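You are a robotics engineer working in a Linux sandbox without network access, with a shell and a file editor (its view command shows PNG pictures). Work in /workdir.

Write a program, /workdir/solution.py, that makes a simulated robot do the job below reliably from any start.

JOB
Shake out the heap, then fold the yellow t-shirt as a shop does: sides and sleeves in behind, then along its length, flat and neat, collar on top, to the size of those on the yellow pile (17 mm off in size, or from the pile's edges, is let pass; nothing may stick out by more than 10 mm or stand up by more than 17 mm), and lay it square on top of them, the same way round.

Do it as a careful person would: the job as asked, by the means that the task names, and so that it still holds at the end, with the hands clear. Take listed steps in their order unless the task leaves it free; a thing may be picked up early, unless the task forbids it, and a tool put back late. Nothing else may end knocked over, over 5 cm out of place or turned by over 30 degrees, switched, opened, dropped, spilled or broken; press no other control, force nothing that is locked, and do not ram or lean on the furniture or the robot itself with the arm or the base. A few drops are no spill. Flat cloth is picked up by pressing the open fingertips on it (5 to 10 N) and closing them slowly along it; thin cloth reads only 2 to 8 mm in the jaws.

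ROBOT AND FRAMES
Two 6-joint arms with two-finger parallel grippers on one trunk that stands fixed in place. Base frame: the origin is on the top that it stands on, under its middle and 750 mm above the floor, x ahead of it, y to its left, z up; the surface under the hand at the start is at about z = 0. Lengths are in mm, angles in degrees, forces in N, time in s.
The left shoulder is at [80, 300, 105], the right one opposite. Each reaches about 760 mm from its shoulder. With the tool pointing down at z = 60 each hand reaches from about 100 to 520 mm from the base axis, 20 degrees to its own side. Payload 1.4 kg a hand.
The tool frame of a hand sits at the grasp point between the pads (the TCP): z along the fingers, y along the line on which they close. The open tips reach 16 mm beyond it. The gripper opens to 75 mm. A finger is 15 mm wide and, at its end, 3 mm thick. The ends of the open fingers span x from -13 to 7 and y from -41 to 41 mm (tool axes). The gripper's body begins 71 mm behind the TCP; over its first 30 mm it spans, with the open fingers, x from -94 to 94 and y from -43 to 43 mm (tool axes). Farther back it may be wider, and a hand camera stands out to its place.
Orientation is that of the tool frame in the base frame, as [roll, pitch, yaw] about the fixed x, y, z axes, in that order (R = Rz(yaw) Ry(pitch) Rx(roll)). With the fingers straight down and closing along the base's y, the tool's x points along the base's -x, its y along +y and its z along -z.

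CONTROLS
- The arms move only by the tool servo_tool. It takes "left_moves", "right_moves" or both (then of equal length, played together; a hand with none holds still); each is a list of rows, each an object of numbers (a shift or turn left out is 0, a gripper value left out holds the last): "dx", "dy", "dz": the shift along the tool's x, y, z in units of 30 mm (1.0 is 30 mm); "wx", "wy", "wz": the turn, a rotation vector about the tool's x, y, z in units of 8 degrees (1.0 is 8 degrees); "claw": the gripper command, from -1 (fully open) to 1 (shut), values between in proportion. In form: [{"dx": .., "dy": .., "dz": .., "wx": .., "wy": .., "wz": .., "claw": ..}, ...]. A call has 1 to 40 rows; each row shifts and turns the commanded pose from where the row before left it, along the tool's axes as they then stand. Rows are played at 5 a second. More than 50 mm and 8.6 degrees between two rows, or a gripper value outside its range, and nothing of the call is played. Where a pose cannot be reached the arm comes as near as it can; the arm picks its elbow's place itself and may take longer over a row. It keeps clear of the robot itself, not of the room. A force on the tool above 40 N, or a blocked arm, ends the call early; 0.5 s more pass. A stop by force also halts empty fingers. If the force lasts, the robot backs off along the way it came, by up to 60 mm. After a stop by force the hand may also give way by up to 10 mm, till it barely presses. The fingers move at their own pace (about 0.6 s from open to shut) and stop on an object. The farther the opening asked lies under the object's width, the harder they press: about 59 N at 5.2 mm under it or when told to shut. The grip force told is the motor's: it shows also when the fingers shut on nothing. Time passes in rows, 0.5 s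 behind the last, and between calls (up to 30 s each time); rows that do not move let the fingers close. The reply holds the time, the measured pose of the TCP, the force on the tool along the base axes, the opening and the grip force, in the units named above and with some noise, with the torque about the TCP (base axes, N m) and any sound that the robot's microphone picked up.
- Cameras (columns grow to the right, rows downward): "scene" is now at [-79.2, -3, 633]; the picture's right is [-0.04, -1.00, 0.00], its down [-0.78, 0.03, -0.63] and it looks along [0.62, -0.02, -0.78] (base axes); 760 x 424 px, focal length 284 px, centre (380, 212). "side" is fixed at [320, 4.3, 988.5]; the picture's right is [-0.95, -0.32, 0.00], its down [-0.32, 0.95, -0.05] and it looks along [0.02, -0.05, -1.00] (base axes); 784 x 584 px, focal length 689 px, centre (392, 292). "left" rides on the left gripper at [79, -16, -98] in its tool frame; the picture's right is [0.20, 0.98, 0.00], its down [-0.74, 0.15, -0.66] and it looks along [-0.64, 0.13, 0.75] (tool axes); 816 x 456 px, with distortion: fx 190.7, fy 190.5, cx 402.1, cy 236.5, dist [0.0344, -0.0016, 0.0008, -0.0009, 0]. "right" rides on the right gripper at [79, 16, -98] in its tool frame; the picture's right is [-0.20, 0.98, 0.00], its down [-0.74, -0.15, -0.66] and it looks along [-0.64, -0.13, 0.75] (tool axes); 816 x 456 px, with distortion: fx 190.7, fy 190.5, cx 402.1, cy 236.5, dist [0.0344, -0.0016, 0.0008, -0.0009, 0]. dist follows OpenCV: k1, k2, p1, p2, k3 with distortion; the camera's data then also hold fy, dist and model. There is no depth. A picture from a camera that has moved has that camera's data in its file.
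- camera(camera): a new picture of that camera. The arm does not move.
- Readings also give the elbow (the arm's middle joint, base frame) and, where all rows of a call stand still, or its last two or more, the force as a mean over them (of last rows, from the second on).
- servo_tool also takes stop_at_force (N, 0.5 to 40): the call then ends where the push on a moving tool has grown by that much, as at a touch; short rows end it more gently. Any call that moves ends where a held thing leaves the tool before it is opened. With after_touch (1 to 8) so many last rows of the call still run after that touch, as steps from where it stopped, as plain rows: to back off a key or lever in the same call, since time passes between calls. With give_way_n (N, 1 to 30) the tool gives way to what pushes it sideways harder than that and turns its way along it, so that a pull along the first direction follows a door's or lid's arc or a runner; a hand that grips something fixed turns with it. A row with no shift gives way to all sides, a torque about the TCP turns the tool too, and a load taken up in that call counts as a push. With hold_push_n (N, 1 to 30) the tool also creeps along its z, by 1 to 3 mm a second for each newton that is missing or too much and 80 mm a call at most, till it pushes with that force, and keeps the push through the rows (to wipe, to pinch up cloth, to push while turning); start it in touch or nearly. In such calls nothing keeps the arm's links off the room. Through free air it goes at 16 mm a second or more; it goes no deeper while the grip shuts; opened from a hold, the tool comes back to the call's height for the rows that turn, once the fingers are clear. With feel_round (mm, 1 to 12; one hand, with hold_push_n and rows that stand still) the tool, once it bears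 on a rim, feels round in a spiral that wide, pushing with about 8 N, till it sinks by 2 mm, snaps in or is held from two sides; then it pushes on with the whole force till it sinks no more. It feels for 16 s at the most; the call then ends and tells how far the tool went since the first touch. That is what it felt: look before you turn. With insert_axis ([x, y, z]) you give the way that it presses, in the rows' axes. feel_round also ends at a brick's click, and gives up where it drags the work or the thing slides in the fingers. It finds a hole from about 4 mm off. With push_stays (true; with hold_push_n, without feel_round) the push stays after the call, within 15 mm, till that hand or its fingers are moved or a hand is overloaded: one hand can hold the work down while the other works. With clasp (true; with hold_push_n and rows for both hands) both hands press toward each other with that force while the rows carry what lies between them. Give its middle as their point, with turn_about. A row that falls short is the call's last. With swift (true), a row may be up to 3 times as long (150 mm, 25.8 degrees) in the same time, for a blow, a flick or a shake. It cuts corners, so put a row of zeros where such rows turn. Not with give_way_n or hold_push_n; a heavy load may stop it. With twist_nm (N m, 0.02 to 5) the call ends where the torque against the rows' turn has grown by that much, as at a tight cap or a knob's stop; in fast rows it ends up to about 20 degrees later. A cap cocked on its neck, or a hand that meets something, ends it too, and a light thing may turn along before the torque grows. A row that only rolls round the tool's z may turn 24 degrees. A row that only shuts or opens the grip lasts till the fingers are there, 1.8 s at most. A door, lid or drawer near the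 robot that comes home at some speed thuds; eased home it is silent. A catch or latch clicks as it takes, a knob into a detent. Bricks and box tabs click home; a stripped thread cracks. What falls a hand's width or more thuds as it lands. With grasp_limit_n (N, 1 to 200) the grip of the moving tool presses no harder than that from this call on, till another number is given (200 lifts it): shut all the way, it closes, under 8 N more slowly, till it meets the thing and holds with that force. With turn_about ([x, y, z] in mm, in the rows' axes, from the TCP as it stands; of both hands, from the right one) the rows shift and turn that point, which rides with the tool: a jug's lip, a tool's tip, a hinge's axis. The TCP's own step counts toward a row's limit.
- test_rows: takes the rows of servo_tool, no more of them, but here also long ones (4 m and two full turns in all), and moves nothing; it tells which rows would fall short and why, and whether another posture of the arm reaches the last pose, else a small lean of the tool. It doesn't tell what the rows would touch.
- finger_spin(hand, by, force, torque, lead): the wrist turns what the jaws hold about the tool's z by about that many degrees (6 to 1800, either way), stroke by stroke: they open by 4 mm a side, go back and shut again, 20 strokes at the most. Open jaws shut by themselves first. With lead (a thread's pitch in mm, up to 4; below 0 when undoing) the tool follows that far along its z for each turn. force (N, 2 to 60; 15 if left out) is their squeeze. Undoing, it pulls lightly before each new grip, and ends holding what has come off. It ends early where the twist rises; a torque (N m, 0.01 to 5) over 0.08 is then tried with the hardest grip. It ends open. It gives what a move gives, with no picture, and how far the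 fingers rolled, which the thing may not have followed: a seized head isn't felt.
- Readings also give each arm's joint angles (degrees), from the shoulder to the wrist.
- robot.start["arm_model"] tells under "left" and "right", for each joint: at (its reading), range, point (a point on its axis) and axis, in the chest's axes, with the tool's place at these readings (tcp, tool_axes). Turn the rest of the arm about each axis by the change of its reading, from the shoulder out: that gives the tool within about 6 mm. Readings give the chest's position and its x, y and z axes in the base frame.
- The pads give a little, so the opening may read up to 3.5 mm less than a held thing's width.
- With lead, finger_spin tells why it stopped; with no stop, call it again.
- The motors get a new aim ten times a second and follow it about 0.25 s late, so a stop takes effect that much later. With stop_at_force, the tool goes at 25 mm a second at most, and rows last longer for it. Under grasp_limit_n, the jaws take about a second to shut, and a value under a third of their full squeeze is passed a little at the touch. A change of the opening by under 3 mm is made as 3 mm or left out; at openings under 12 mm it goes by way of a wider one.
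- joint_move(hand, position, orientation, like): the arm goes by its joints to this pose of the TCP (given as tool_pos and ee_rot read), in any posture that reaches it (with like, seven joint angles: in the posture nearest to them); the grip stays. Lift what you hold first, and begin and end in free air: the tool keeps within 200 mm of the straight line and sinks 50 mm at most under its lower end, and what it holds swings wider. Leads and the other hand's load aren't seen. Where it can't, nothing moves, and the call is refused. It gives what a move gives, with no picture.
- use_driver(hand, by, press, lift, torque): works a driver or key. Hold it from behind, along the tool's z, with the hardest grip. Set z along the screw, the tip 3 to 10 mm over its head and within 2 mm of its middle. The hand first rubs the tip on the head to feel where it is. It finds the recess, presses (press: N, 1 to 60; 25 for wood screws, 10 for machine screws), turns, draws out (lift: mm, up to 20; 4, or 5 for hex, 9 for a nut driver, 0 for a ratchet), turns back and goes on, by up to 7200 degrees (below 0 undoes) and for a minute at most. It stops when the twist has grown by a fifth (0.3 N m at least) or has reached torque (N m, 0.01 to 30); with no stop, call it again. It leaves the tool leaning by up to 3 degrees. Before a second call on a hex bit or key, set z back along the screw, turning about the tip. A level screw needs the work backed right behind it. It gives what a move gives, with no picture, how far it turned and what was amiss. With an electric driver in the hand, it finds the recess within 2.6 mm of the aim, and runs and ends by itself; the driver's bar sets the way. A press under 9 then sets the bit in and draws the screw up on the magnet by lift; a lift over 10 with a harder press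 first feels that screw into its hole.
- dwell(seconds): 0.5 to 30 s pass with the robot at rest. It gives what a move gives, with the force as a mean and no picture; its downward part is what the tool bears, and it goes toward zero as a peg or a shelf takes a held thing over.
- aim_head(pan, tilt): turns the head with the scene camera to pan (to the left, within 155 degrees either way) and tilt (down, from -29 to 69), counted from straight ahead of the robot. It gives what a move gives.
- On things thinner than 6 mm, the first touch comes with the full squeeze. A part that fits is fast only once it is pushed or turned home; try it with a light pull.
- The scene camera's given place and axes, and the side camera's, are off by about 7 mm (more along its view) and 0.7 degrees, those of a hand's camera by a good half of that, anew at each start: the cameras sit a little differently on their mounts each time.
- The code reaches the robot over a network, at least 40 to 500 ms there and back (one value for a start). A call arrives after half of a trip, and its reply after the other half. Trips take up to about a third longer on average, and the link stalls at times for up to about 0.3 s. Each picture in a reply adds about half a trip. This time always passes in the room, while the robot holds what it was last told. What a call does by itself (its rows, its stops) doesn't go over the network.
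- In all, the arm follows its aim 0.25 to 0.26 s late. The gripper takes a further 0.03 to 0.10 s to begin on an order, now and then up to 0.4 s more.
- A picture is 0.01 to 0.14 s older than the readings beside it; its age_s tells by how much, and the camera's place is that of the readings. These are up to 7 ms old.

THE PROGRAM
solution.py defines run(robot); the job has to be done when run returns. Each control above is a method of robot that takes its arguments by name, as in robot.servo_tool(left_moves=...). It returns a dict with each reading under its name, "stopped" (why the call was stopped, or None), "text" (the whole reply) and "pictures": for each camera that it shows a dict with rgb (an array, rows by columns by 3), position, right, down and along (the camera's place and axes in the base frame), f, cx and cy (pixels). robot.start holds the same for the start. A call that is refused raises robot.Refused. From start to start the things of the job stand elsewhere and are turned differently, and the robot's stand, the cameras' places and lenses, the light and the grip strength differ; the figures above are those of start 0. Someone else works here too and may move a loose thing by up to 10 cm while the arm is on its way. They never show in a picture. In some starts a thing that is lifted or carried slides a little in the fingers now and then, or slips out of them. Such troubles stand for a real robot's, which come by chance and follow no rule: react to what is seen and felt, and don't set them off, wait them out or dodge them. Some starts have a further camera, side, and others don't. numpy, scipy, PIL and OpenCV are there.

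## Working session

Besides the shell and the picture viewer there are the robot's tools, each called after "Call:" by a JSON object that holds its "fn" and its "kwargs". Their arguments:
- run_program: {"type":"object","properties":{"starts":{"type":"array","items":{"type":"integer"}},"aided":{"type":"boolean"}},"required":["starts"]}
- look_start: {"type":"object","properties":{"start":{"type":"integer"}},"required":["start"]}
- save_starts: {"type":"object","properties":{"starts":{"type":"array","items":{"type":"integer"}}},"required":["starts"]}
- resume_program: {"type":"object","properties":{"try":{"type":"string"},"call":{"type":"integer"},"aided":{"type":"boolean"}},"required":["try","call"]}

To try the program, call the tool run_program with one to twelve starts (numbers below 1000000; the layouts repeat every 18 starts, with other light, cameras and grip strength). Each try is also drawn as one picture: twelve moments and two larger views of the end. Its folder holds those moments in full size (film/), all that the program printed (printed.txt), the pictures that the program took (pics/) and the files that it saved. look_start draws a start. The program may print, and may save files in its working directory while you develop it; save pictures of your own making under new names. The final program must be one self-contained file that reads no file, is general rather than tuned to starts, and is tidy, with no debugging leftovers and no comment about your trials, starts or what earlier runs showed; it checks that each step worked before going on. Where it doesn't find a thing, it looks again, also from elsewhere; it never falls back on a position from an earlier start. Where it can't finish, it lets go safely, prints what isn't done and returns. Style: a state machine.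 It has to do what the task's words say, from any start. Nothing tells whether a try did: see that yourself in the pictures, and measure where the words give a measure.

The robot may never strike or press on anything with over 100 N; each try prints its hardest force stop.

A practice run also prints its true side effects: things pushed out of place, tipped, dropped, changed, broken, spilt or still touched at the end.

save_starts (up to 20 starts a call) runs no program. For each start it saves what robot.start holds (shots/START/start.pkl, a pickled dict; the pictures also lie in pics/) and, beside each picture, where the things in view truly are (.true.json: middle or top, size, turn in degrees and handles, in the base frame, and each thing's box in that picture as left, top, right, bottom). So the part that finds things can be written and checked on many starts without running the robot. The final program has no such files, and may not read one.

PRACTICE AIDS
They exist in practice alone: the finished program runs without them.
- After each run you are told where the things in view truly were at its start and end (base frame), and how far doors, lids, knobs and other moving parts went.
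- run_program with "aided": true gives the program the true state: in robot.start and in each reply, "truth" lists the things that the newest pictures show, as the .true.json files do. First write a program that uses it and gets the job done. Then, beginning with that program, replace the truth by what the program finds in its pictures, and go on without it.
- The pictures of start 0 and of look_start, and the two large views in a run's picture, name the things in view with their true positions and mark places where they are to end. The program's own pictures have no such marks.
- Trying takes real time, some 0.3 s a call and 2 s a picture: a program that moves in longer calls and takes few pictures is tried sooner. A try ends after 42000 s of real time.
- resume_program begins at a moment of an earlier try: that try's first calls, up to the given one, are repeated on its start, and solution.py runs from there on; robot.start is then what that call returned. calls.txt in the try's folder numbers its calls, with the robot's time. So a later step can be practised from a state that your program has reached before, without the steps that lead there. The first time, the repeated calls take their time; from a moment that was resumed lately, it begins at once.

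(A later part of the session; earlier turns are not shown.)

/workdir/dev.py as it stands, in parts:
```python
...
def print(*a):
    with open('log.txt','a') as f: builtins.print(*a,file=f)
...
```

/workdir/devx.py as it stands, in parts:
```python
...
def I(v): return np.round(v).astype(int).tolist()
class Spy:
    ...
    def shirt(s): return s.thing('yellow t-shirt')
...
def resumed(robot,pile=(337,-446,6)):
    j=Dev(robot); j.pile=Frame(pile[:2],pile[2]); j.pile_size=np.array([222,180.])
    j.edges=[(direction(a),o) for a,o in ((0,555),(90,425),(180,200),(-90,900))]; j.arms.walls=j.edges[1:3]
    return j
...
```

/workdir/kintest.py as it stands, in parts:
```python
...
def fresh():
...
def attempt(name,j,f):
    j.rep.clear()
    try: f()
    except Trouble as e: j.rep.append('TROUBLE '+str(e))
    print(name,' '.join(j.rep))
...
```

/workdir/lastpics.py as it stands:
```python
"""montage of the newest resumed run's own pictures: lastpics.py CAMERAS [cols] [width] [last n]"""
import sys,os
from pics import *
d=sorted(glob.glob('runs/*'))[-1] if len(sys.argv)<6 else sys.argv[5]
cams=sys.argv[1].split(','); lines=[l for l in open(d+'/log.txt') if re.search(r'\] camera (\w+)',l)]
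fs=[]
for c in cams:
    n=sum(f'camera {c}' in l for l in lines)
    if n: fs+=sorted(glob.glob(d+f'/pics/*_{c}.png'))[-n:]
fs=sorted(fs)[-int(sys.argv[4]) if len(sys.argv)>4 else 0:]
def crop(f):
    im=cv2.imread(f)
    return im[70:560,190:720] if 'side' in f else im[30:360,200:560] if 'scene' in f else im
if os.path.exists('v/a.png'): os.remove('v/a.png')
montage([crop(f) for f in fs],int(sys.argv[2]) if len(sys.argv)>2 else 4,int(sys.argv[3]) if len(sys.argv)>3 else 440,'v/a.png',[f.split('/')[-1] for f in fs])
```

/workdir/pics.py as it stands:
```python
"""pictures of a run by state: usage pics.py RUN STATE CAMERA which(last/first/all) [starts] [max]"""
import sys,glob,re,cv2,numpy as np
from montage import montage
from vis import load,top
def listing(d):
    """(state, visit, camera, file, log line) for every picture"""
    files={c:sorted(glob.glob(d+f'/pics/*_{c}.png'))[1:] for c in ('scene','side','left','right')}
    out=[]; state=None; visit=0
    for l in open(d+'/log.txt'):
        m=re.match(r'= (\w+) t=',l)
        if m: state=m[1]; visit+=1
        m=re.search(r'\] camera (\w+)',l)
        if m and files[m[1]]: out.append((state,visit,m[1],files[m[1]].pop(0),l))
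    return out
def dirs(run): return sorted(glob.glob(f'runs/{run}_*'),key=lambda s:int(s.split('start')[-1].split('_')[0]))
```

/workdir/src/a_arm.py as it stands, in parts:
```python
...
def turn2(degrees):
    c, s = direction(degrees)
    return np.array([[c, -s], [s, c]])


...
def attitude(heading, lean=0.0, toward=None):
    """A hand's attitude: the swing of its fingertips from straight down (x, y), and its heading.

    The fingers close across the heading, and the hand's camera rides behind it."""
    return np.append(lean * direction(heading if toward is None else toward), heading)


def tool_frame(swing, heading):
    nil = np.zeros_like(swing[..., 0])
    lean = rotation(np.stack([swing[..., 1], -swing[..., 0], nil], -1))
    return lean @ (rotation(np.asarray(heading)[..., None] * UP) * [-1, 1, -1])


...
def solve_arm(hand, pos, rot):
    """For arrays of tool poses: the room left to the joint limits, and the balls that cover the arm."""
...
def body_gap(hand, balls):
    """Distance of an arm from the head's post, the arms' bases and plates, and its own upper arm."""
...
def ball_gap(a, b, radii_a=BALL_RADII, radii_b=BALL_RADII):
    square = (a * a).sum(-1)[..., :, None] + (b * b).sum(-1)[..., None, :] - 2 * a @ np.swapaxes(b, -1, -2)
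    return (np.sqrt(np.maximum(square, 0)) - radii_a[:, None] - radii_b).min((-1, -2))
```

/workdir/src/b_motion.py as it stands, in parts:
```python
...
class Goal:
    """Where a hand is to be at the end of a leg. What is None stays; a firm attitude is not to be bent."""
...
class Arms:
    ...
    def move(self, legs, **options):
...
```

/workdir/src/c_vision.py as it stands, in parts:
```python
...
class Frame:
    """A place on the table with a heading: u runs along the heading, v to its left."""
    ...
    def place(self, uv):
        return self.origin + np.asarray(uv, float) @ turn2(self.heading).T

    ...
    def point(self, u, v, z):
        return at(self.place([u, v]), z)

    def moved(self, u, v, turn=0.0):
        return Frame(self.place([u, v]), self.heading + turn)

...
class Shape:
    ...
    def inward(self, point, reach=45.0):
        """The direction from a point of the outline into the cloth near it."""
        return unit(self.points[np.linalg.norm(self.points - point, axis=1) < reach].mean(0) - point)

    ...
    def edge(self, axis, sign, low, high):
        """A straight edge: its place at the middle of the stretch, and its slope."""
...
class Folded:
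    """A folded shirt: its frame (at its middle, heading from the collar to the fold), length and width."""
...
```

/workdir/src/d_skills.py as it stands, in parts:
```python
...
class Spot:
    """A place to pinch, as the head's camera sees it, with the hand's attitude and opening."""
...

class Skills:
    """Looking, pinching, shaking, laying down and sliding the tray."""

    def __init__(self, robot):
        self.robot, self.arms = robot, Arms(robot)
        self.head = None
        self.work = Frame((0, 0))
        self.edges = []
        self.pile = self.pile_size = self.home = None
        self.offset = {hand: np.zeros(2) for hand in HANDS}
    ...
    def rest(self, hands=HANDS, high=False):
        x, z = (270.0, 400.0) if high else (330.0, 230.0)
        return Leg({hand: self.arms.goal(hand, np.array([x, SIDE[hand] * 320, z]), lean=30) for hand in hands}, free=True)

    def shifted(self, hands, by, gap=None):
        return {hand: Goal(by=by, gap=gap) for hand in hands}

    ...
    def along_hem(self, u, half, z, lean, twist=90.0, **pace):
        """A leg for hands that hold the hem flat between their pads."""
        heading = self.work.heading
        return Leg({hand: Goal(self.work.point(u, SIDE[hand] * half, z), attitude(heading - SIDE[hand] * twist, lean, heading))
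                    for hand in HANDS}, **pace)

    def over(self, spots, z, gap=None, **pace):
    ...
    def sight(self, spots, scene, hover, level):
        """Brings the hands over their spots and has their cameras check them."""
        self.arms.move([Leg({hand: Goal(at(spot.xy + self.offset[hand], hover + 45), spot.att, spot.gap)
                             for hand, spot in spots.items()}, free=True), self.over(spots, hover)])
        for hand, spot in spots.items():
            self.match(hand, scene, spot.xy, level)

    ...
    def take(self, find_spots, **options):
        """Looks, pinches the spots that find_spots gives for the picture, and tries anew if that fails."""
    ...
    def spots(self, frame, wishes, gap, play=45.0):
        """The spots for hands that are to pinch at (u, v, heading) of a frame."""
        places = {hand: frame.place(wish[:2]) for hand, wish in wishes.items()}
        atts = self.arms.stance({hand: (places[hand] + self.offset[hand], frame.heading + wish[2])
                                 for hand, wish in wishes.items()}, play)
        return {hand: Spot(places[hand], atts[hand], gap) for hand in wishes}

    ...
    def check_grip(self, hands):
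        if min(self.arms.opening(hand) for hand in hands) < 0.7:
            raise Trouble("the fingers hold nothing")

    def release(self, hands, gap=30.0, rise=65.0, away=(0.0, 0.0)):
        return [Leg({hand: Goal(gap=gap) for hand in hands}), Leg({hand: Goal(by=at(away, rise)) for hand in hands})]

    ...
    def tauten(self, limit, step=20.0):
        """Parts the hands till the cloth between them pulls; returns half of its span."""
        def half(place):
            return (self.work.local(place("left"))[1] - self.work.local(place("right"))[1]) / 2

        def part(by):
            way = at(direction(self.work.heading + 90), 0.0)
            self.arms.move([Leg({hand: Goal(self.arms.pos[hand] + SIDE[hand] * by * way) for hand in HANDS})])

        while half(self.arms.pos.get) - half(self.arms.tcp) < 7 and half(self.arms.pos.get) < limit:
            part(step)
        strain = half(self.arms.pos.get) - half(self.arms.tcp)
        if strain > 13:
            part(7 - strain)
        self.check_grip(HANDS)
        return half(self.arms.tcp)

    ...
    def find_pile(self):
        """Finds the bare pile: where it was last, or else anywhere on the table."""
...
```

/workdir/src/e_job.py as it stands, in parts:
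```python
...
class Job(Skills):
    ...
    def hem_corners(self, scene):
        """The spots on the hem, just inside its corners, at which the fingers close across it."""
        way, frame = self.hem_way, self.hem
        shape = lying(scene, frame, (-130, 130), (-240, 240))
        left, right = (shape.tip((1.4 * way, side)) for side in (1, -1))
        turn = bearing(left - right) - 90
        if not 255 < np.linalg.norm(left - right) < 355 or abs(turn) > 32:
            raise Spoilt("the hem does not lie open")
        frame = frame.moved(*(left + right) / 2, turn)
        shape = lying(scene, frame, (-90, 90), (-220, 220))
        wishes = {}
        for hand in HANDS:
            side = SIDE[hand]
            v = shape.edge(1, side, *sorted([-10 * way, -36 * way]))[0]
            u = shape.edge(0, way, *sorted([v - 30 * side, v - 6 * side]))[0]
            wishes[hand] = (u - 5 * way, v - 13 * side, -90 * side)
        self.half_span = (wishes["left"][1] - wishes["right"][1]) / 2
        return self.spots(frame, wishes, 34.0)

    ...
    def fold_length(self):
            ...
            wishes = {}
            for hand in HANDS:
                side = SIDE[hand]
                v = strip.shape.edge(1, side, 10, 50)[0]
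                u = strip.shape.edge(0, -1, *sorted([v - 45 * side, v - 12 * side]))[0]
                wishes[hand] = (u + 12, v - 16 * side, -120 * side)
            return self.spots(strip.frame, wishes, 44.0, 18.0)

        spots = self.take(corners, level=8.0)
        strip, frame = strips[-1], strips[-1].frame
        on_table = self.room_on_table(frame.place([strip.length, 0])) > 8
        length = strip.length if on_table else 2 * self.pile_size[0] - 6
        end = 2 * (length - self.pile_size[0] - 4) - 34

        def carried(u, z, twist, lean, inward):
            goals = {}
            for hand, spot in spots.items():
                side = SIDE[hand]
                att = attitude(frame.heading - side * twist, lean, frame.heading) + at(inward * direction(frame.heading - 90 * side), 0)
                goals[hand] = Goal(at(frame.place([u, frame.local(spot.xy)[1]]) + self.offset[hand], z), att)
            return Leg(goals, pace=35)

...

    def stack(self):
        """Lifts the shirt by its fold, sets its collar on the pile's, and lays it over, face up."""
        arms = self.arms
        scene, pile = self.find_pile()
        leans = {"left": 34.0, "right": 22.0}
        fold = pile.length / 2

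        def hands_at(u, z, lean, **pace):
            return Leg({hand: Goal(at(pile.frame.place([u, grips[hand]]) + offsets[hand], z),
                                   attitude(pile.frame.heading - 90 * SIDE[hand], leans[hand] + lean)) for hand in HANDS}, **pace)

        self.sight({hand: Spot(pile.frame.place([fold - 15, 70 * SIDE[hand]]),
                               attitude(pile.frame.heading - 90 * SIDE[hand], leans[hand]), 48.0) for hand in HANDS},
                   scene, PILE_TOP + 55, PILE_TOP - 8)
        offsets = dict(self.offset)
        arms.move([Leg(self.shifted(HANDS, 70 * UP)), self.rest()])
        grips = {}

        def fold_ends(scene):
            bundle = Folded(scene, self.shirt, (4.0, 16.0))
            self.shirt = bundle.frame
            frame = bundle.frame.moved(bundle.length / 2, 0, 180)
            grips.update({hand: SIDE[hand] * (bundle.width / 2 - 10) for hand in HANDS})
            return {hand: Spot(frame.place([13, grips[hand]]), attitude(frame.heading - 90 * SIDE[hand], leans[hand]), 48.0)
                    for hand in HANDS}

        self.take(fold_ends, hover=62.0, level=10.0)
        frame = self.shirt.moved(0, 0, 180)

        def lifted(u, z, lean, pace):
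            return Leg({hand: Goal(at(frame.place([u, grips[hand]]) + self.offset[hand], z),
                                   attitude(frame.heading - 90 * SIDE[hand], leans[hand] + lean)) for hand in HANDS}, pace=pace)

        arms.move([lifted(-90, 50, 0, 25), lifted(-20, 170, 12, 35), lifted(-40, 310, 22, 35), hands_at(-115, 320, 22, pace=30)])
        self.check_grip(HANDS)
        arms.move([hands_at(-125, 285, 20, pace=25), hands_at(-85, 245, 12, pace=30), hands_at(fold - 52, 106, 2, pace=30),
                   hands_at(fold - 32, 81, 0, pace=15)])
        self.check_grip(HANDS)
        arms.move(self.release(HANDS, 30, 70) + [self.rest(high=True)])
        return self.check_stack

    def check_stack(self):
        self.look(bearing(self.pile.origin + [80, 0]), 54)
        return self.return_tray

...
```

View /workdir/v/a.png

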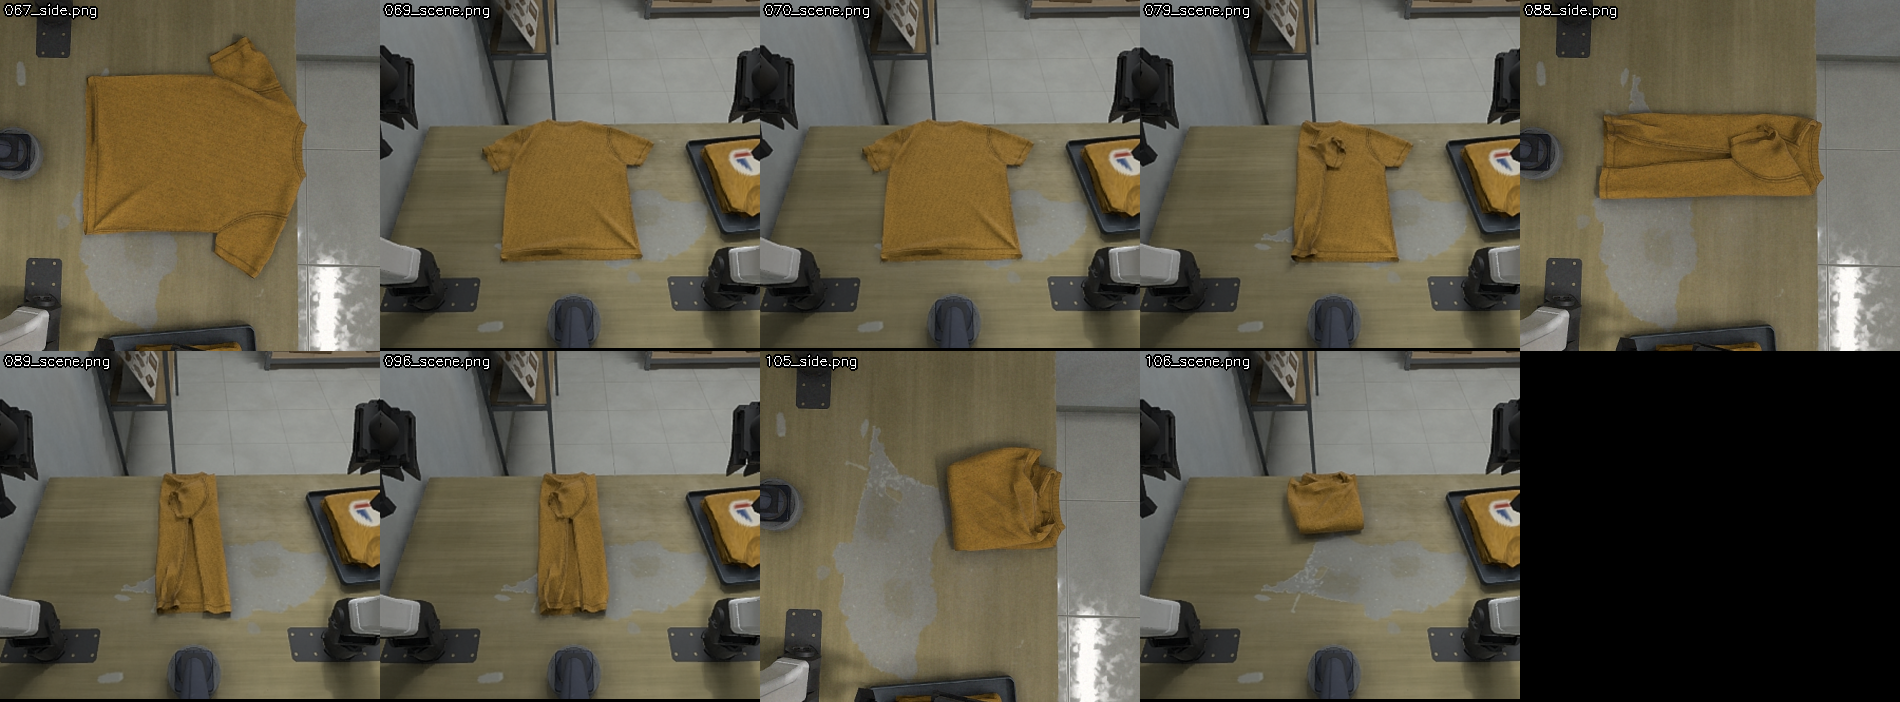

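```bash
cd /workdir && cat > /tmp/t3.py <<'E'
exec(open('/workdir/kintest.py').read())
j=fresh(); a=j.arms
def sym(p,att):
    sx,sy,hd=att
    p=np.array(p,float); o=solve_arm('right',p*[1,-1,1],tool_frame(np.array([sx,-sy],float),-hd))[1]
    sl,B=solve_arm('left',p,tool_frame(np.array([sx,sy],float),hd))
    v={'s':sl*18/7,'b':body_gap('left',B),'o':ball_gap(B,o)}; k=min(v,key=v.get)
    return f'{k}{v[k]:3.0f}' if v[k]<18 else '  . '
L=range(-15,31,5)
for y in (76,):
  print('y',y,'cols lean',list(L),'blocks x=130,145,160')
  for hd in range(-150,61,15):
        s=''
        for x in (130,145,160):
          for l in L: s+=' '+sym((x,y,14),attitude(hd,l))
          s+=' |'
        print(f'{hd:4d}',s)
E
python3 /tmp/t3.py
```

```text
y 76 cols lean [-15, -10, -5, 0, 5, 10, 15, 20, 25, 30] blocks x=130,145,160
-150  o-72 o-63 o-52 o-67 o-81 o-65 o-48 o-30 o-12 o  6 | o-73 o-62 o-53 o-68 o-80 o-63 o-45 o-27 o -9 o  8 | o-72 o-61 o-54 o-70 o-78 o-60 o-43 o-24 o -6 o  8 |
-135  o-108 o-79 o-71 o-52 o-71 o-70 o-47 o-23 o -6 o  5 | o-106 o-78 o-68 o-50 o-73 o-68 o-44 o-20 o -6 o  5 | o-104 o-77 o-66 o-52 o-75 o-66 o-42 o-17 o -6 o  5 |
-120  o-84 o-106 o-71 o-63 o-62 o-74 o-45 o-16 o -3 o 10 | o-86 o-105 o-71 o-61 o-64 o-72 o-43 o-16 o -3 o 10 | o-87 o-104 o-70 o-58 o-66 o-70 o-41 o-16 o -3 o 10 |
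-105  o-69 o-101 o-84 o-67 o-57 o-76 o-44 o-12 o  9   .  | o-69 o-102 o-84 o-64 o-59 o-74 o-42 o-10 o  9   .  | o-69 o-103 o-83 o-61 o-61 o-72 o-40 o -7 o  9   .  |
 -90  o-63 o-95 o-89 o-66 o-56 o-76 o-44 o-10 b  8 b -1 | o-63 o-96 o-88 o-63 o-58 o-74 o-41 o -8 b 18 b 10 | o-63 o-96 o-88 o-60 o-60 o-72 o-39 o -5   .    .  |
 -75  o-69 o-100 o-85 o-62 o-59 o-75 o-43 o-13 b -3 b-15 | o-69 o-100 o-85 o-59 o-61 o-72 o-41 o-13 o  2 b -9 | o-69 o-101 o-85 o-56 o-64 o-70 o-38 o-13 o  2 b -1 |
 -60  o-80 o-109 o-73 o-55 o-66 o-71 o-44 o-22 o-13 b -9 | o-81 o-109 o-73 o-52 o-68 o-69 o-41 o-22 o-13 b-10 | o-81 o-108 o-73 o-49 o-71 o-66 o-38 o-22 o-13 b -8 |
 -45  o-110 o-84 o-55 o-56 o-77 o-66 o-44 o-22 o-17 o -6 | o-110 o-84 o-53 o-59 o-79 o-64 o-42 o-20 o-17 o -6 | o-111 o-84 o-53 o-61 o-82 o-61 o-39 o-20 o-17 o -6 |
 -30  o-75 o-52 o-64 o-76 o-74 o-60 o-46 o-31 o-15 o -4 | o-74 o-55 o-67 o-79 o-72 o-58 o-43 o-28 o-13 o -4 | o-74 o-58 o-69 o-82 o-69 o-55 o-40 o-25 o-12 o -4 |
 -15  o-78 o-74 o-70 o-65 o-59 o-53 o-47 o-40 o-34 o-27 | o-75 o-71 o-67 o-62 o-56 o-51 o-44 o-38 o-31 o-25 | o-72 o-68 o-64 o-59 o-53 o-48 o-41 o-35 o-28 o-22 |
   0  o-31 o-34 o-37 o-41 o-43 o-46 o-48 o-50 o-52 o-53 | o-27 o-31 o-34 o-37 o-40 o-43 o-46 o-48 o-50 o-51 | o-24 o-28 o-31 o-34 o-37 o-40 o-43 o-45 o-47 o-49 |
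  15  o 16 o  5 o -6 o-17 o-28 o-38 o-49 o-59 o-68 o-76 |   .  o  9 o -2 o-14 o-25 o-36 o-46 o-57 o-66 o-75 |   .  o 12 o  1 o-10 o-21 o-33 o-44 o-54 o-64 o-74 |
  30    .    .  o 17 o  5 o-13 o-31 o-49 o-65 o-81 o-69 |   .    .  o 17 o  7 o-10 o-29 o-46 o-64 o-80 o-69 |   .    .  o 17 o  7 o -7 o-26 o-44 o-61 o-78 o-70 |
  45    .  o  4 o-10 o-16 o -4 o-25 o-48 o-70 o-73 o-71 |   .  o  4 o-10 o-16 o -4 o-23 o-46 o-69 o-74 o-67 |   .  o  4 o-10 o-16 o -4 o-20 o-44 o-67 o-76 o-63 |
  60  o  8 o-11 o-12 s-15 s-23 s-32 o-47 o-73 o-67 o-97 | o  8 o-11 o-12 s -5 s-14 s-23 o-45 o-71 o-68 o-94 | o  8 o-11 o-12 s  3 s -5 o-15 o-43 o-70 o-69 o-91 |
```

```bash
cd /workdir && cat > /tmp/t4.py <<'E'
exec(open('/workdir/kintest.py').read())
j=fresh(); a=j.arms
def sym(p,att):
    sx,sy,hd=att
    p=np.array(p,float); o=solve_arm('right',p*[1,-1,1],tool_frame(np.array([sx,-sy],float),-hd))[1]
    sl,B=solve_arm('left',p,tool_frame(np.array([sx,sy],float),hd))
    v={'s':sl*18/7,'b':body_gap('left',B),'o':ball_gap(B,o)}; k=min(v,key=v.get)
    return f'{k}{v[k]:3.0f}' if v[k]<18 else '  . '
for p in ((140,80,14),(160,80,14),(160,76,60),(330,76,185),(520,76,38)):
  W=[(sx,sy) for sy in (0,-8,-16,-24) for sx in (-10,0,10,20,30)]
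  print(p,' blocks swing y 0,-8,-16,-24; cols swing x -10..30')
  for hd in (-15,0,15,30,45):
        print(f'{hd:4d}',''.join(' '+sym(p,(*w,hd))+(' |' if w[0]==30 else '') for w in W))
E
python3 /tmp/t4.py
```

```text
(140, 80, 14)  blocks swing y 0,-8,-16,-24; cols swing x -10..30
 -15  o-48 o-54 o-60 o-64 o-67 | o -0 o -4 o -8 o-12 o-16 |   .    .    .    .    .  |   .    .    .    .    .  |
   0  o-23 o-30 o-36 o-40 o-44 |   .    .  o 16 o 11 o  7 |   .    .    .    .    .  |   .    .    .    .    .  |
  15  o  1 o -6 o-12 o-17 o-21 |   .    .  b 16 b  1 b -7 |   .    .    .  b 13 b  4 |   .    .    .    .  b 16 |
  30  o 15 o 15 b  9 b-10 b-23 |   .    .  b 17 b -2 b-17 |   .    .    .  b  8 b -7 |   .    .  b 16 b 14 b  5 |
  45  o-16 o-16 o-16 o-16 s-22 | o 16 o 15 o 13 s  7 s-13 |   .    .    .  s 16 s -3 |   .    .  b 15 b 14 b  8 |
(160, 80, 14)  blocks swing y 0,-8,-16,-24; cols swing x -10..30
 -15  o-44 o-50 o-56 o-61 o-65 | o  4 o  0 o -4 o -8 o-12 |   .    .    .    .    .  |   .    .    .    .    .  |
   0  o-19 o-26 o-32 o-37 o-41 |   .    .    .  o 16 o 11 |   .    .    .    .    .  |   .    .    .    .    .  |
  15  o  5 o -2 o -8 o-13 o-18 |   .    .    .  b 13 b  3 |   .    .    .    .  b 12 |   .    .    .    .    .  |
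  30  o 15 o 15 o 14 b  8 b -5 |   .    .    .  b 13 b -2 |   .    .    .    .  b  5 |   .    .    .    .  b 15 |
  45  o-16 o-16 o-16 o-16 o-16 | o 16 o 15 o 13 o 12 s  6 |   .    .    .    .  b 14 |   .    .    .    .  b 16 |
(160, 76, 60)  blocks swing y 0,-8,-16,-24; cols swing x -10..30
 -15  o-53 o-59 o-64 o-69 o-73 | o -4 o -9 o-13 o-17 o-21 |   .    .    .    .    .  |   .    .    .    .    .  |
   0  o-28 o-34 o-40 o-45 o-49 |   .  o 16 o 12 o  7 o  3 |   .    .    .    .    .  |   .    .    .    .    .  |
  15  o -3 o-10 o-16 o-22 o-26 |   .    .    .    .  b 13 |   .    .    .    .    .  |   .    .    .    .    .  |
  30  o  7 o  7 o  5 o -0 o -5 |   .    .    .    .  b 17 |   .    .    .    .    .  |   .    .    .    .    .  |
  45  o-16 o-16 o-16 o-16 o-16 | o  8 o  7 o  5 o  4 o  2 |   .    .    .    .  s 15 |   .    .    .    .    .  |
(330, 76, 185)  blocks swing y 0,-8,-16,-24; cols swing x -10..30
 -15  s-63 o-27 o-31 o-34 o-36 | s-38 s -7 o  5 o  7 o  8 | s-19 s 11   .    .    .  | s -2   .    .    .    .  |
   0  s-58 s-24 o -6 o -9 o-11 | s-35 s -4   .    .    .  | s-16 s 13   .    .    .  | s  0   .    .    .    .  |
  15  s-52 s-21 s  7 o 16 o 14 | s-31 s -2   .    .    .  | s-13 s 16   .    .    .  | s  3   .    .    .    .  |
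  30  s-47 s-17 o  7 o  7 o  7 | s-27 s  1   .    .    .  | s-10   .    .    .    .  | s  6   .    .    .    .  |
  45  s-43 o-16 o-16 o-16 o-16 | s-24 s  4 o  5 o  4 o  2 | s -7   .    .    .    .  | s  8   .    .    .    .  |
(520, 76, 38)  blocks swing y 0,-8,-16,-24; cols swing x -10..30
 -15  s-101 s-59 o-15 o-15 o-15 | s-86 s-43 s  3 o  7 o  8 | s-72 s-27   .    .    .  | s-58 s-11   .    .    .  |
   0  s-97 s-55 s-10 o 17 o 17 | s-82 s-39 s  8   .    .  | s-68 s-23   .    .    .  | s-54 s -8   .    .    .  |
  15  s-91 s-48 s -2   .    .  | s-76 s-32 s 15   .    .  | s-61 s-16   .    .    .  | s-48 s -2   .    .    .  |
  30  s-81 s-38 o  7 o  7 o  7 | s-66 s-22   .    .    .  | s-52 s -6   .    .    .  | s-38 s  8   .    .    .  |
  45  s-70 s-26 o-16 o-16 o-16 | s-54 s-11 o  5 o  4 o  2 | s-40 s  6   .    .    .  | s-27   .    .    .    .  |
```

```bash
cd /workdir && for d in runs/021_* runs/025_start80; do echo $d; sed -n '/= stack/,$p' $d/log.txt | cut -c1-230 | head -40; done; tail -22 runs/021_*/log.txt | cut -c1-230
```

```text
runs/021_start26
runs/025_start80
= stack t=248.2 #125
 #126 [2060s t=249.1]    | l1 [269,320,399] e[-1,0,-1] a[57,5,5] F[0,0,-1] g23.8/0 | r1 [270,-320,400] e[0,0,0] a[57,-5,-5] F[0,0,-2] g15.6/0
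 #127 [2061s t=] camera scene  [[520,-7,23],[533,36,31],[436,13,21],[396,10,19]] n[540,-2,2] open 0.25 top 53.0
 #128 [2064s t=253.6]    | l17 [474,-156,119] e[5,-2,18] a[9,-41,-87] F[0,-1,0] g48.4/0 | r17 [473,-291,103] e[-2,1,2] a[-1,22,93] F[-6,0,-3] g47.6/0
 #129 [2065s t=] camera left 
    match left [488, -144] offset [-15, -20]
 #130 [2066s t=] camera right 
    match right [496, -284] offset [-30, -15]
 #131 [2069s t=257.9]    | l16 [329,322,225] e[-1,2,-5] a[30,2,4] F[1,-1,0] g48.4/0 | r16 [332,-319,230] e[2,1,0] a[30,-2,-4] F[2,0,3] g47.6/0
 #132 [2070s t=259.3] aim_head  
 #133 [2070s t=] camera scene  [[520,-7,23],[533,36,31],[436,13,21],[396,10,19]] n[540,-2,2] open 0.25 top 53.0
 #134 [2074s t=263.2]    | l16 [386,109,62] e[0,-1,0] a[-6,-34,-100] F[1,0,1] g48.4/0 | r16 [344,-52,63] e[1,0,1] a[4,22,80] F[1,1,1] g47.6/0
 #135 [2076s t=] camera left 
    match left [400, 130] offset [-28, -26]
 #136 [2076s t=] camera right 
    match right [372, -37] offset [-28, -14]
 #137 [2448s t=275.3]    | l7 [394,89,25] e[22,-15,24] a[-6,-34,-100] F[0,1,8] g8.2/20 | r7 [362,-40,20] e[18,11,20] a[4,22,80] F[-2,-1,7] g9.0/31
 #138 [2537s t=280.6]    | l23 [255,-167,329] e[-6,-5,9] a[4,-58,-87] F[-4,3,-5] g7.4/18 | r23 [254,-316,322] e[-2,9,2] a[74,34,77] F[-1,2,0] g7.8/26
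= TROUBLE Trouble no clear way for the arm | line ['move']
 #139 [2585s t=283.6]    | l11 [335,81,163] e[5,-49,13] a[17,-11,-32] F[2,-11,1] g7.8/20 | r11 [338,-83,158] e[8,47,8] a[13,8,32] F[1,12,0] g7.4/22
 #140 [2599s t=284.6]    | l1 [329,128,148] e[-6,47,-14] a[19,-24,-36] F[2,-1,1] g39.8/0 | r1 [330,-125,150] e[-7,-42,-8] a[15,19,35] F[4,2,3] g40.2/0
= CRASH Traceback (most recent call last):
  File "/workdir/src/e_job.py", line 324, in run
    state = self.step(state)
  File "<string>", line 50, in step
  File "/workdir/src/e_job.py", line 294, in stack
    arms.move([hands_at(-125, 285, 20, pace=25), hands_at(-85, 245, 12, pace=30), hands_at(fold - 52, 106, 2, pace=30),
    ~~~~~~~~~^^^^^^^^^^^^^^^^^^^^^^^^^^^^^^^^^^^^^^^^^^^^^^^^^^^^^^^^^^^^^^^^^^^^^^^^^^^^^^^^^^^^^^^^^^^^^^^^^^^^^^^^^^
               hands_at(fold - 32, 81, 0, pace=15)])
               ^^^^^^^^^^^^^^^^^^^^^^^^^^^^^^^^^^^^^
  File "/workdir/src/b_motion.py", line 160, in move
    raise Trouble("no clear way for the arm")
<run_path>.Trouble: no clear way for the arm

During handling of the above exception, another exception occurred:

Traceback (most recent call last):
  File "/workdir/src/d_skills.py", line 170, in let_go
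    arms.move(legs(), grasp_limit_n=200)
    ~~~~~~~~~^^^^^^^^^^^^^^^^^^^^^^^^^^^
#1 [1s c0.4+0.0 t=193.1] servo_tool   | l9 [432, -33, 135] e[2, 2, 5] a[20, -13, 0] F[4, -3, 3] g74.9/0
#2 [2s c0.0+0.0 t=] camera left  [[305, -60, 4], [294, 56, 1], [365, -15, 29], [384, 9, 5]] n[259, -1, 2] open 0.28 top 43.0
#3 [3s c0.0+0.0 t=194.2] servo_tool   | l2 [432, 34, 131] e[2, -1, 1] a[13, -6, 0] F[8, -6, 3] g74.9/0
#4 [3s c0.0+0.0 t=] camera left  [[305, -60, 4], [294, 56, 1], [365, -15, 29], [384, 9, 5]] n[259, -1, 2] open 0.28 top 43.0
#5 [4s c0.0+0.0 t=195.6] servo_tool   | l2 [477, 2, 132] e[2, 2, 2] a[21, -12, 0] F[6, -4, 3] g74.9/0
#6 [4s c0.0+0.0 t=] camera left  [[305, -60, 4], [294, 56, 1], [365, -15, 29], [384, 9, 5]] n[259, -1, 2] open 0.28 top 43.0
#7 [33s c0.2+0.0 t=201.4] servo_tool   | l24 [453, -60, 76] e[1, 0, 1] a[21, -10, 0] F[-6, 5, -3] g39.4/0
#8 [35s c0.0+0.0 t=202.4] servo_tool   | l2 [434, -38, 131] e[4, -3, 1] a[20, -13, 0] F[5, -4, 3] g39.4/0
#9 [35s c0.0+0.0 t=] camera left  [[305, -60, 4], [294, 56, 1], [370, -17, 29], [389, 7, 5]] n[261, -3, 2] open 0.3 top 40.0
#10 [36s c0.0+0.0 t=203.6] servo_tool   | l2 [434, 33, 128] e[4, -2, -2] a[13, -6, 0] F[1, -1, 0] g39.4/0
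#11 [37s c0.0+0.0 t=] camera left  [[305, -60, 4], [294, 56, 1], [370, -17, 29], [389, 7, 5]] n[261, -3, 2] open 0.3 top 40.0
#12 [38s c0.0+0.0 t=204.8] servo_tool   | l2 [478, 2, 132] e[3, 2, 2] a[21, -12, 0] F[-7, 5, -4] g39.4/0
#13 [38s c0.0+0.0 t=] camera left  [[305, -60, 4], [294, 56, 1], [370, -17, 29], [389, 7, 5]] n[261, -3, 2] open 0.3 top 40.0
#14 [39s c0.0+0.0 t=207.3] servo_tool   | l9 [332, 332, 233] e[2, 2, 3] a[30, 3, 6] F[1, 1, 0] g39.4/0 | r9 [330, -330, 230] e[0, 0, 0] a[30, -3, -6] F[-2, 0, -2] g74.9/0
#15 [40s c0.0+0.0 t=] camera side  [[305, -60, 4], [294, 56, 1], [370, -17, 29], [389, 7, 5]] n[261, -3, 2] open 0.3 top 40.0
```

```bash
cd /workdir && python3 - <<'E'
p='src/d_skills.py'; s=open(p).read()
s=s.replace('''class Skills:
''','''def facing(frame, hand, twist, forward, inward=0.0):
    """A hand's attitude in a frame: turned toward the other hand, its fingertips swung forward and inward."""
    return np.append(turn2(frame.heading) @ [forward, -SIDE[hand] * inward], frame.heading - SIDE[hand] * twist)


class Skills:
''')
s=s.replace('''        heading = self.work.heading
        return Leg({hand: Goal(self.work.point(u, SIDE[hand] * half, z), attitude(heading - SIDE[hand] * twist, lean, heading))
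                    for hand in HANDS}, **pace)
''','''        return Leg({hand: Goal(self.work.point(u, SIDE[hand] * half, z), facing(self.work, hand, twist, lean))
                    for hand in HANDS}, **pace)
''')
open(p,'w').write(s)
p='src/e_job.py'; s=open(p).read()
a=s.index('            wishes = {}\n            for hand in HANDS:\n                side = SIDE[hand]\n                v = strip'); b=s.index('        spots = self.take(corners')
s=s[:a]+'''            spots = {}
            for hand in HANDS:
                side = SIDE[hand]
                v = strip.shape.edge(1, side, 10, 50)[0]
                u = strip.shape.edge(0, -1, *sorted([v - 45 * side, v - 12 * side]))[0]
                spots[hand] = Spot(strip.frame.place([u + 19, v - 7 * side]), facing(strip.frame, hand, -8, 0, 9), 40.0)
            return spots

'''+s[b:]
a=s.index('        def carried(u, z, twist'); b=s.index('        self.check_grip(HANDS)\n        self.arms.move(self.release(HANDS, 26, 60)')
s=s[:a]+'''        def carried(u, z, forward):
            return Leg({hand: Goal(at(frame.place([u, SIDE[hand] * (strip.half - 12)]) + self.offset[hand], z),
                                   facing(frame, hand, -5, forward, 12)) for hand in HANDS}, pace=35)

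        self.arms.move([carried(30, 55, 0), carried(end / 2 - 5, 180, 12), carried(end / 2 + 35, 180, 16),
                        carried(end - 15, 60, 20), carried(end, 38, 20)])
'''+s[b:]
a=s.index('    def stack(self)'); b=s.index('    def check_stack')
s=s[:a]+'''    def stack(self):
        """Lifts the shirt by its fold, sets its collar on the pile's, and lays it over, face up."""
        arms = self.arms
        scene, pile = self.find_pile()
        leans = {"left": 32.0, "right": 23.0}
        fold, half = pile.length / 2, self.pile_size[1] / 2 - 14

        def fold_spots(frame, gap):
            return {hand: Spot(frame.place([0, SIDE[hand] * half]), facing(frame, hand, 90, 0, leans[hand]), gap)
                    for hand in HANDS}

        def holding(frame, offsets, u, z, forward, pace):
            return Leg({hand: Goal(at(frame.place([u, SIDE[hand] * half]) + offsets[hand], z),
                                   facing(frame, hand, 90, forward, leans[hand])) for hand in HANDS}, pace=pace)

        self.sight(fold_spots(pile.frame.moved(fold - 15, 0), 40.0), scene, PILE_TOP + 55, PILE_TOP - 8)
        offsets = dict(self.offset)
        arms.move([Leg(self.shifted(HANDS, 70 * UP)), self.rest()])

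        def fold_ends(scene):
            bundle = Folded(scene, self.shirt, (4.0, 16.0))
            self.shirt = bundle.frame
            return fold_spots(bundle.frame.moved(bundle.length / 2 - 8, 0, 180), 42.0)

        self.take(fold_ends, hover=62.0, level=10.0)
        frame = self.shirt.moved(0, 0, 180)
        arms.move([holding(frame, self.offset, -90, 50, 0, 25), holding(frame, self.offset, -20, 170, 15, 35),
                   holding(frame, self.offset, -40, 310, 42, 35), holding(pile.frame, offsets, -110, 320, 48, 30)])
        self.check_grip(HANDS)
        arms.move([holding(pile.frame, offsets, *step) for step in
                   ((-120, 285, 44, 25), (-85, 245, 30, 30), (fold - 48, 106, 5, 30), (fold - 26, 81, 0, 15))])
        self.check_grip(HANDS)
        arms.move(self.release(HANDS, 30, 70) + [self.rest(high=True)])
        return self.check_stack

'''+s[b:]
open(p,'w').write(s)
E
cat > /tmp/t5.py <<'E'
exec(open('/workdir/kintest.py').read())
leans = {"left": 32.0, "right": 23.0}
for px,py,off in ((395,-220,(0,0)),(395,-220,(-30,-26)),(395,-220,(20,20)),(410,-240,(-30,-26)),(410,-240,(20,20)),(410,-200,(0,0))):
    j=fresh(); pile=Frame((px,py),0); fr=Frame((455,10),0); half=76; fold=107
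    def H(frame,u,z,f): return Leg({h:Goal(at(frame.place([u,SIDE[h]*half])+off,z),facing(frame,h,90,f,leans[h])) for h in HANDS})
    def go():
        j.arms.move([H(pile,fold-15,150,0),H(pile,fold-15,100,0)]); j.arms.move([j.rest()]); 
        j.arms.move([H(fr,-105,110,0),H(fr,-105,1,0)])
        j.arms.move([H(fr,-90,50,0),H(fr,-20,170,15),H(fr,-40,310,42),H(pile,-110,320,48)]); print(I(j.arms.att['left']),I(j.arms.att['right']))
        for st in ((-120, 285, 44), (-85, 245, 30), (fold - 48, 106, 5), (fold - 26, 81, 0)):
            j.arms.move([H(pile,*st)]); print('   ',st,I(j.arms.att['left']),I(j.arms.att['right']))
    attempt(f'{px},{py},{off}',j,go)
E
python3 /tmp/t5.py
```

```text
[49, -34, -90] [48, 23, 98]
    (-120, 285, 44) [44, -32, -90] [44, 23, 98]
    (-85, 245, 30) [30, -32, -90] [30, 23, 90]
    (59, 106, 5) [12, -39, -90] [5, 23, 90]
    (81, 81, 0) [10, -43, -90] [0, 23, 90]
395,-220,(0, 0) 0.0 0.0 0.0 0.0 0.0 0.0 0.0 0.0
[50, -37, -90] [63, 21, 98]
    (-120, 285, 44) [45, -34, -90] [61, 21, 90]
    (-85, 245, 30) [31, -34, -90] [32, 23, 90]
    (59, 106, 5) [11, -40, -90] [5, 23, 90]
    (81, 81, 0) [10, -44, -90] [0, 23, 90]
395,-220,(-30, -26) 0.0 0.0 0.0 0.0 0.0 0.0 0.0 0.0
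[48, -32, -90] [53, 23, 98]
    (-120, 285, 44) [44, -32, -90] [44, 23, 98]
    (-85, 245, 30) [30, -32, -90] [30, 23, 90]
    (59, 106, 5) [12, -39, -90] [5, 23, 90]
    (81, 81, 0) [11, -42, -90] [0, 23, 90]
395,-220,(20, 20) 0.0 0.0 0.0 0.0 0.0 0.0 0.0 0.0
[52, -41, -90] [58, 21, 90]
    (-120, 285, 44) [46, -37, -90] [59, 20, 90]
    (-85, 245, 30) [32, -37, -90] [32, 23, 90]
    (59, 106, 5) [14, -44, -90] [5, 23, 90]
    (81, 81, 0) [13, -47, -90] [0, 23, 90]
410,-240,(-30, -26) 0.0 0.0 0.0 0.0 0.0 0.0 0.0 0.0
[49, -34, -90] [48, 23, 98]
    (-120, 285, 44) [44, -32, -90] [44, 23, 98]
    (-85, 245, 30) [31, -34, -90] [30, 23, 90]
    (59, 106, 5) [17, -45, -90] [5, 23, 90]
    (81, 81, 0) [16, -48, -90] [2, 23, 90]
410,-240,(20, 20) 0.0 0.0 0.0 0.0 0.0 0.0 0.0 0.0
[48, -32, -90] [53, 23, 98]
    (-120, 285, 44) [44, -32, -90] [44, 23, 98]
    (-85, 245, 30) [30, -32, -90] [30, 23, 90]
    (59, 106, 5) [12, -39, -90] [5, 23, 90]
    (81, 81, 0) [11, -43, -90] [0, 23, 90]
410,-200,(0, 0) 0.0 0.0 0.0 0.0 0.0 0.0 0.0 0.0
```

```bash
cd /workdir && sed -n 66,72p runs/031_start26/calls.txt; cat > solution.py <<'E'
exec(open('/workdir/devx.py').read())
@guarded
def run(robot):
    j=resumed(robot); j.max_troubles=1; j.stop_at='return_tray'
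    j.offset={'left':np.array([-18.,-3]),'right':np.array([-10.,2])}
    j.shirt=Frame((135,0),2.5); j.go('fold_length')
E
python3 dryx.py '031_start26/pics/089_scene.png,031_start26/pics/106_scene.png' 0 -v | head -30
```

```text
66 119.8 s servo_tool
67 123.6 s servo_tool
68 127.5 s servo_tool
69 127.6 s camera
70 127.8 s camera
71 132.3 s servo_tool
72 132.4 s camera
= fold_length t=0 #0
 #1 [0s t=0] camera side 
 #2 [0s t=0] aim_head  
 #3 [0s t=0] camera scene 
 #4 [0s t=2.3]    | l9 [135,63,48] e[0,0,0] a[0,-9,10] F[0,0,0] g40.0/0 | r9 [144,-77,48] e[0,0,0] a[0,9,-6] F[0,0,0] g40.0/0
   >> 
 #5 [0s t=3.8]    | l5 [135,63,1] e[0,0,0] a[0,-9,10] F[0,0,0] g4/0 | r5 [144,-77,1] e[0,0,0] a[0,9,-6] F[0,0,0] g4/0
   >> 
 #6 [0s t=7.7]    | l17 [505,73,38] e[0,0,0] a[20,-11,7] F[0,0,0] g4/0 | r17 [518,-60,38] e[0,0,0] a[20,13,-3] F[0,0,0] g4/0
   >> 
 #7 [0s t=10.4]    | l11 [330,320,230] e[0,0,0] a[30,2,4] F[0,0,0] g26.0/0 | r11 [330,-320,230] e[0,0,0] a[30,-2,-4] F[0,0,0] g26.0/0
   >> 
= check_folded t=10.4 #7
 #8 [0s t=10.4] camera side 
 #9 [0s t=10.4] camera scene 
= fetch_tray t=10.4 #9
 #10 [0s t=11.7]    | l4 [270,320,400] e[0,0,0] a[57,5,5] F[0,0,0] g26.0/0 | r4 [270,-320,400] e[0,0,0] a[57,-5,-5] F[0,0,0] g26.0/0
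   >> 
 #11 [0s t=11.7] aim_head  
 #12 [0s t=11.7] camera scene 
 #13 [0s t=11.7] aim_head  
 #14 [0s t=11.7] camera scene 
 #15 [0s t=11.7] aim_head  
 #16 [0s t=11.7] camera scene 
 #17 [0s t=11.7] aim_head  
 #18 [0s t=11.7] camera scene 
 #19 [0s t=11.7] aim_head  
 #20 [0s t=11.7] camera scene 
 #21 [1s t=11.7] aim_head  
 #22 [1s t=11.7] camera scene 
```

Call:
{"fn": "resume_program", "kwargs": {"try": "031_start26", "call": 68, "aided": true}}

```text
start 26: the program ran to its end; ended at 166 s after 24 calls; force stops 0; side effects: rs tray was pushed out of place; picture: runs/032_start26/film.png
truly, at the start (base frame, mm): yellow t-shirt middle [366.0, -66.0, 33.0], its own corners (two of the hem, then the upper outer ends) [[378.0, -44.0, 1.0], [378.0, -96.0, 2.0], [414.0, -143.0, 1.0], [309.0, -27.0, 1.0]], the middle of its top edge [373.0, -91.0, 69.0], 18% lying open; folded yellow t-shirt middle [338.0, -446.0, 35.0], turned 96.0 degrees; folded yellow t-shirt middle [334.0, -445.0, 14.0], turned 95.0 degrees; stock tray middle [337.0, -443.0, 11.0], turned 96.0 degrees
truly, at the end (base frame, mm): yellow t-shirt middle [470.0, 10.0, 16.0], its own corners (two of the hem, then the upper outer ends) [[499.0, -16.0, 31.0], [509.0, 57.0, 31.0], [461.0, -26.0, 10.0], [486.0, 65.0, 14.0]], the middle of its top edge [566.0, 23.0, 1.0], 22% lying open; folded yellow t-shirt middle [401.0, -226.0, 35.0], turned 91.0 degrees; folded yellow t-shirt middle [400.0, -221.0, 14.0], turned 89.0 degrees; stock tray middle [401.0, -222.0, 11.0], turned 91.0 degrees
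```

```bash
cd /workdir && cut -c1-250 runs/032_start26/log.txt; python3 lastpics.py side,scene 4 440
```

```text
= fold_length t=0 #0
 #1 [1s t=128.6] aim_head  
 #2 [1s t=] camera scene  [[127,-21,8],[137,46,20],[448,-25,14],[460,58,29]] n[557,22,2] open 0.48 top 33.0
 #3 [3s t=131.3]    | l9 [135,60,52] e[1,-4,4] a[0,-9,10] F[2,0,2] g39.7/0 | r9 [143,-76,50] e[-1,1,2] a[0,9,-6] F[0,0,1] g40.0/0
 #4 [4s t=] camera left 
    match left [152, 66] offset [-16, 3]
 #5 [6s t=] camera right 
    match right [154, -79] offset [-10, 2]
 #6 [69s t=138.5]    | l5 [137,52,23] e[1,-17,22] a[0,-9,10] F[0,2,14] g4.2/19 | r5 [144,-65,21] e[0,12,20] a[0,9,-6] F[0,-4,16] g3.8/35
 #7 [105s t=142.7]    | l17 [506,73,44] e[-1,-6,6] a[20,-11,7] F[5,-3,2] g3.8/20 | r17 [512,-59,42] e[-6,0,4] a[20,13,-3] F[0,0,1] g3.8/35
 #8 [126s t=145.8]    | l11 [331,318,231] e[1,-2,1] a[30,2,4] F[1,-1,1] g25.9/0 | r11 [327,-319,231] e[-3,1,1] a[30,-2,-4] F[2,-2,2] g25.6/0
= check_folded t=145.8 #8
 #9 [127s t=] camera scene  [[499,-16,31],[509,57,31],[461,-26,10],[486,65,14]] n[566,23,1] open 0.22 top 56.0
= fetch_tray t=145.8 #9
 #10 [128s t=147.4]    | l4 [271,318,400] e[1,-2,0] a[57,5,5] F[0,-1,-1] g25.9/0 | r4 [268,-320,400] e[-2,0,0] a[57,-5,-5] F[0,1,-4] g25.6/0
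 #11 [129s t=149.1] aim_head  
 #12 [129s t=] camera scene  [[499,-16,31],[509,57,31],[461,-26,10],[486,65,14]] n[566,23,1] open 0.22 top 56.0
 #13 [131s t=152.3]    | r12 [338,-570,68] e[-3,2,2] a[13,18,8] F[-2,4,0] g22.7/0
 #14 [132s t=] camera right 
 #15 [133s t=153.9]    | r4 [338,-564,28] e[-1,-2,3] a[10,18,8] F[3,-4,0] g22.7/0
 #16 [134s t=155.2]    | r2 [339,-564,24] e[0,-7,0] a[10,18,8] F[3,-5,1] g4.2/24
 #17 [138s t=158.6]    | r14 [391,-337,23] e[7,-10,-3] a[0,16,0] F[-2,0,-3] g4.8/29
 #18 [140s t=160.2]    | r5 [382,-348,148] e[-1,-1,-2] a[8,16,0] F[-2,0,-2] g16.0/0
= fetch_tray t=160.2 #18
 #19 [141s t=162.3]    | l7 [271,318,400] e[1,-2,0] a[57,5,5] F[0,-1,0] g25.9/0 | r7 [269,-323,402] e[-1,-3,2] a[57,-5,-5] F[-1,-3,-5] g16.0/0
 #20 [142s t=163.7] aim_head  
 #21 [142s t=] camera scene  [[499,-16,31],[509,57,31],[461,-26,10],[486,65,14]] n[566,23,1] open 0.22 top 56.0
= stack t=163.7 #21
 #22 [143s t=164.7]    | l1 [271,318,400] e[1,-2,0] a[57,5,5] F[0,0,1] g25.9/0 | r1 [268,-322,403] e[-2,-2,3] a[57,-5,-5] F[-1,0,0] g16.0/0
 #23 [143s t=165.9] aim_head  
 #24 [144s t=] camera scene  [[499,-16,31],[509,57,31],[461,-26,10],[486,65,14]] n[566,23,1] open 0.22 top 56.0
= TROUBLE Trouble no clear way for the arm | line ['sight', 'move']
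= STOP
= END t=165.9 real 145
```

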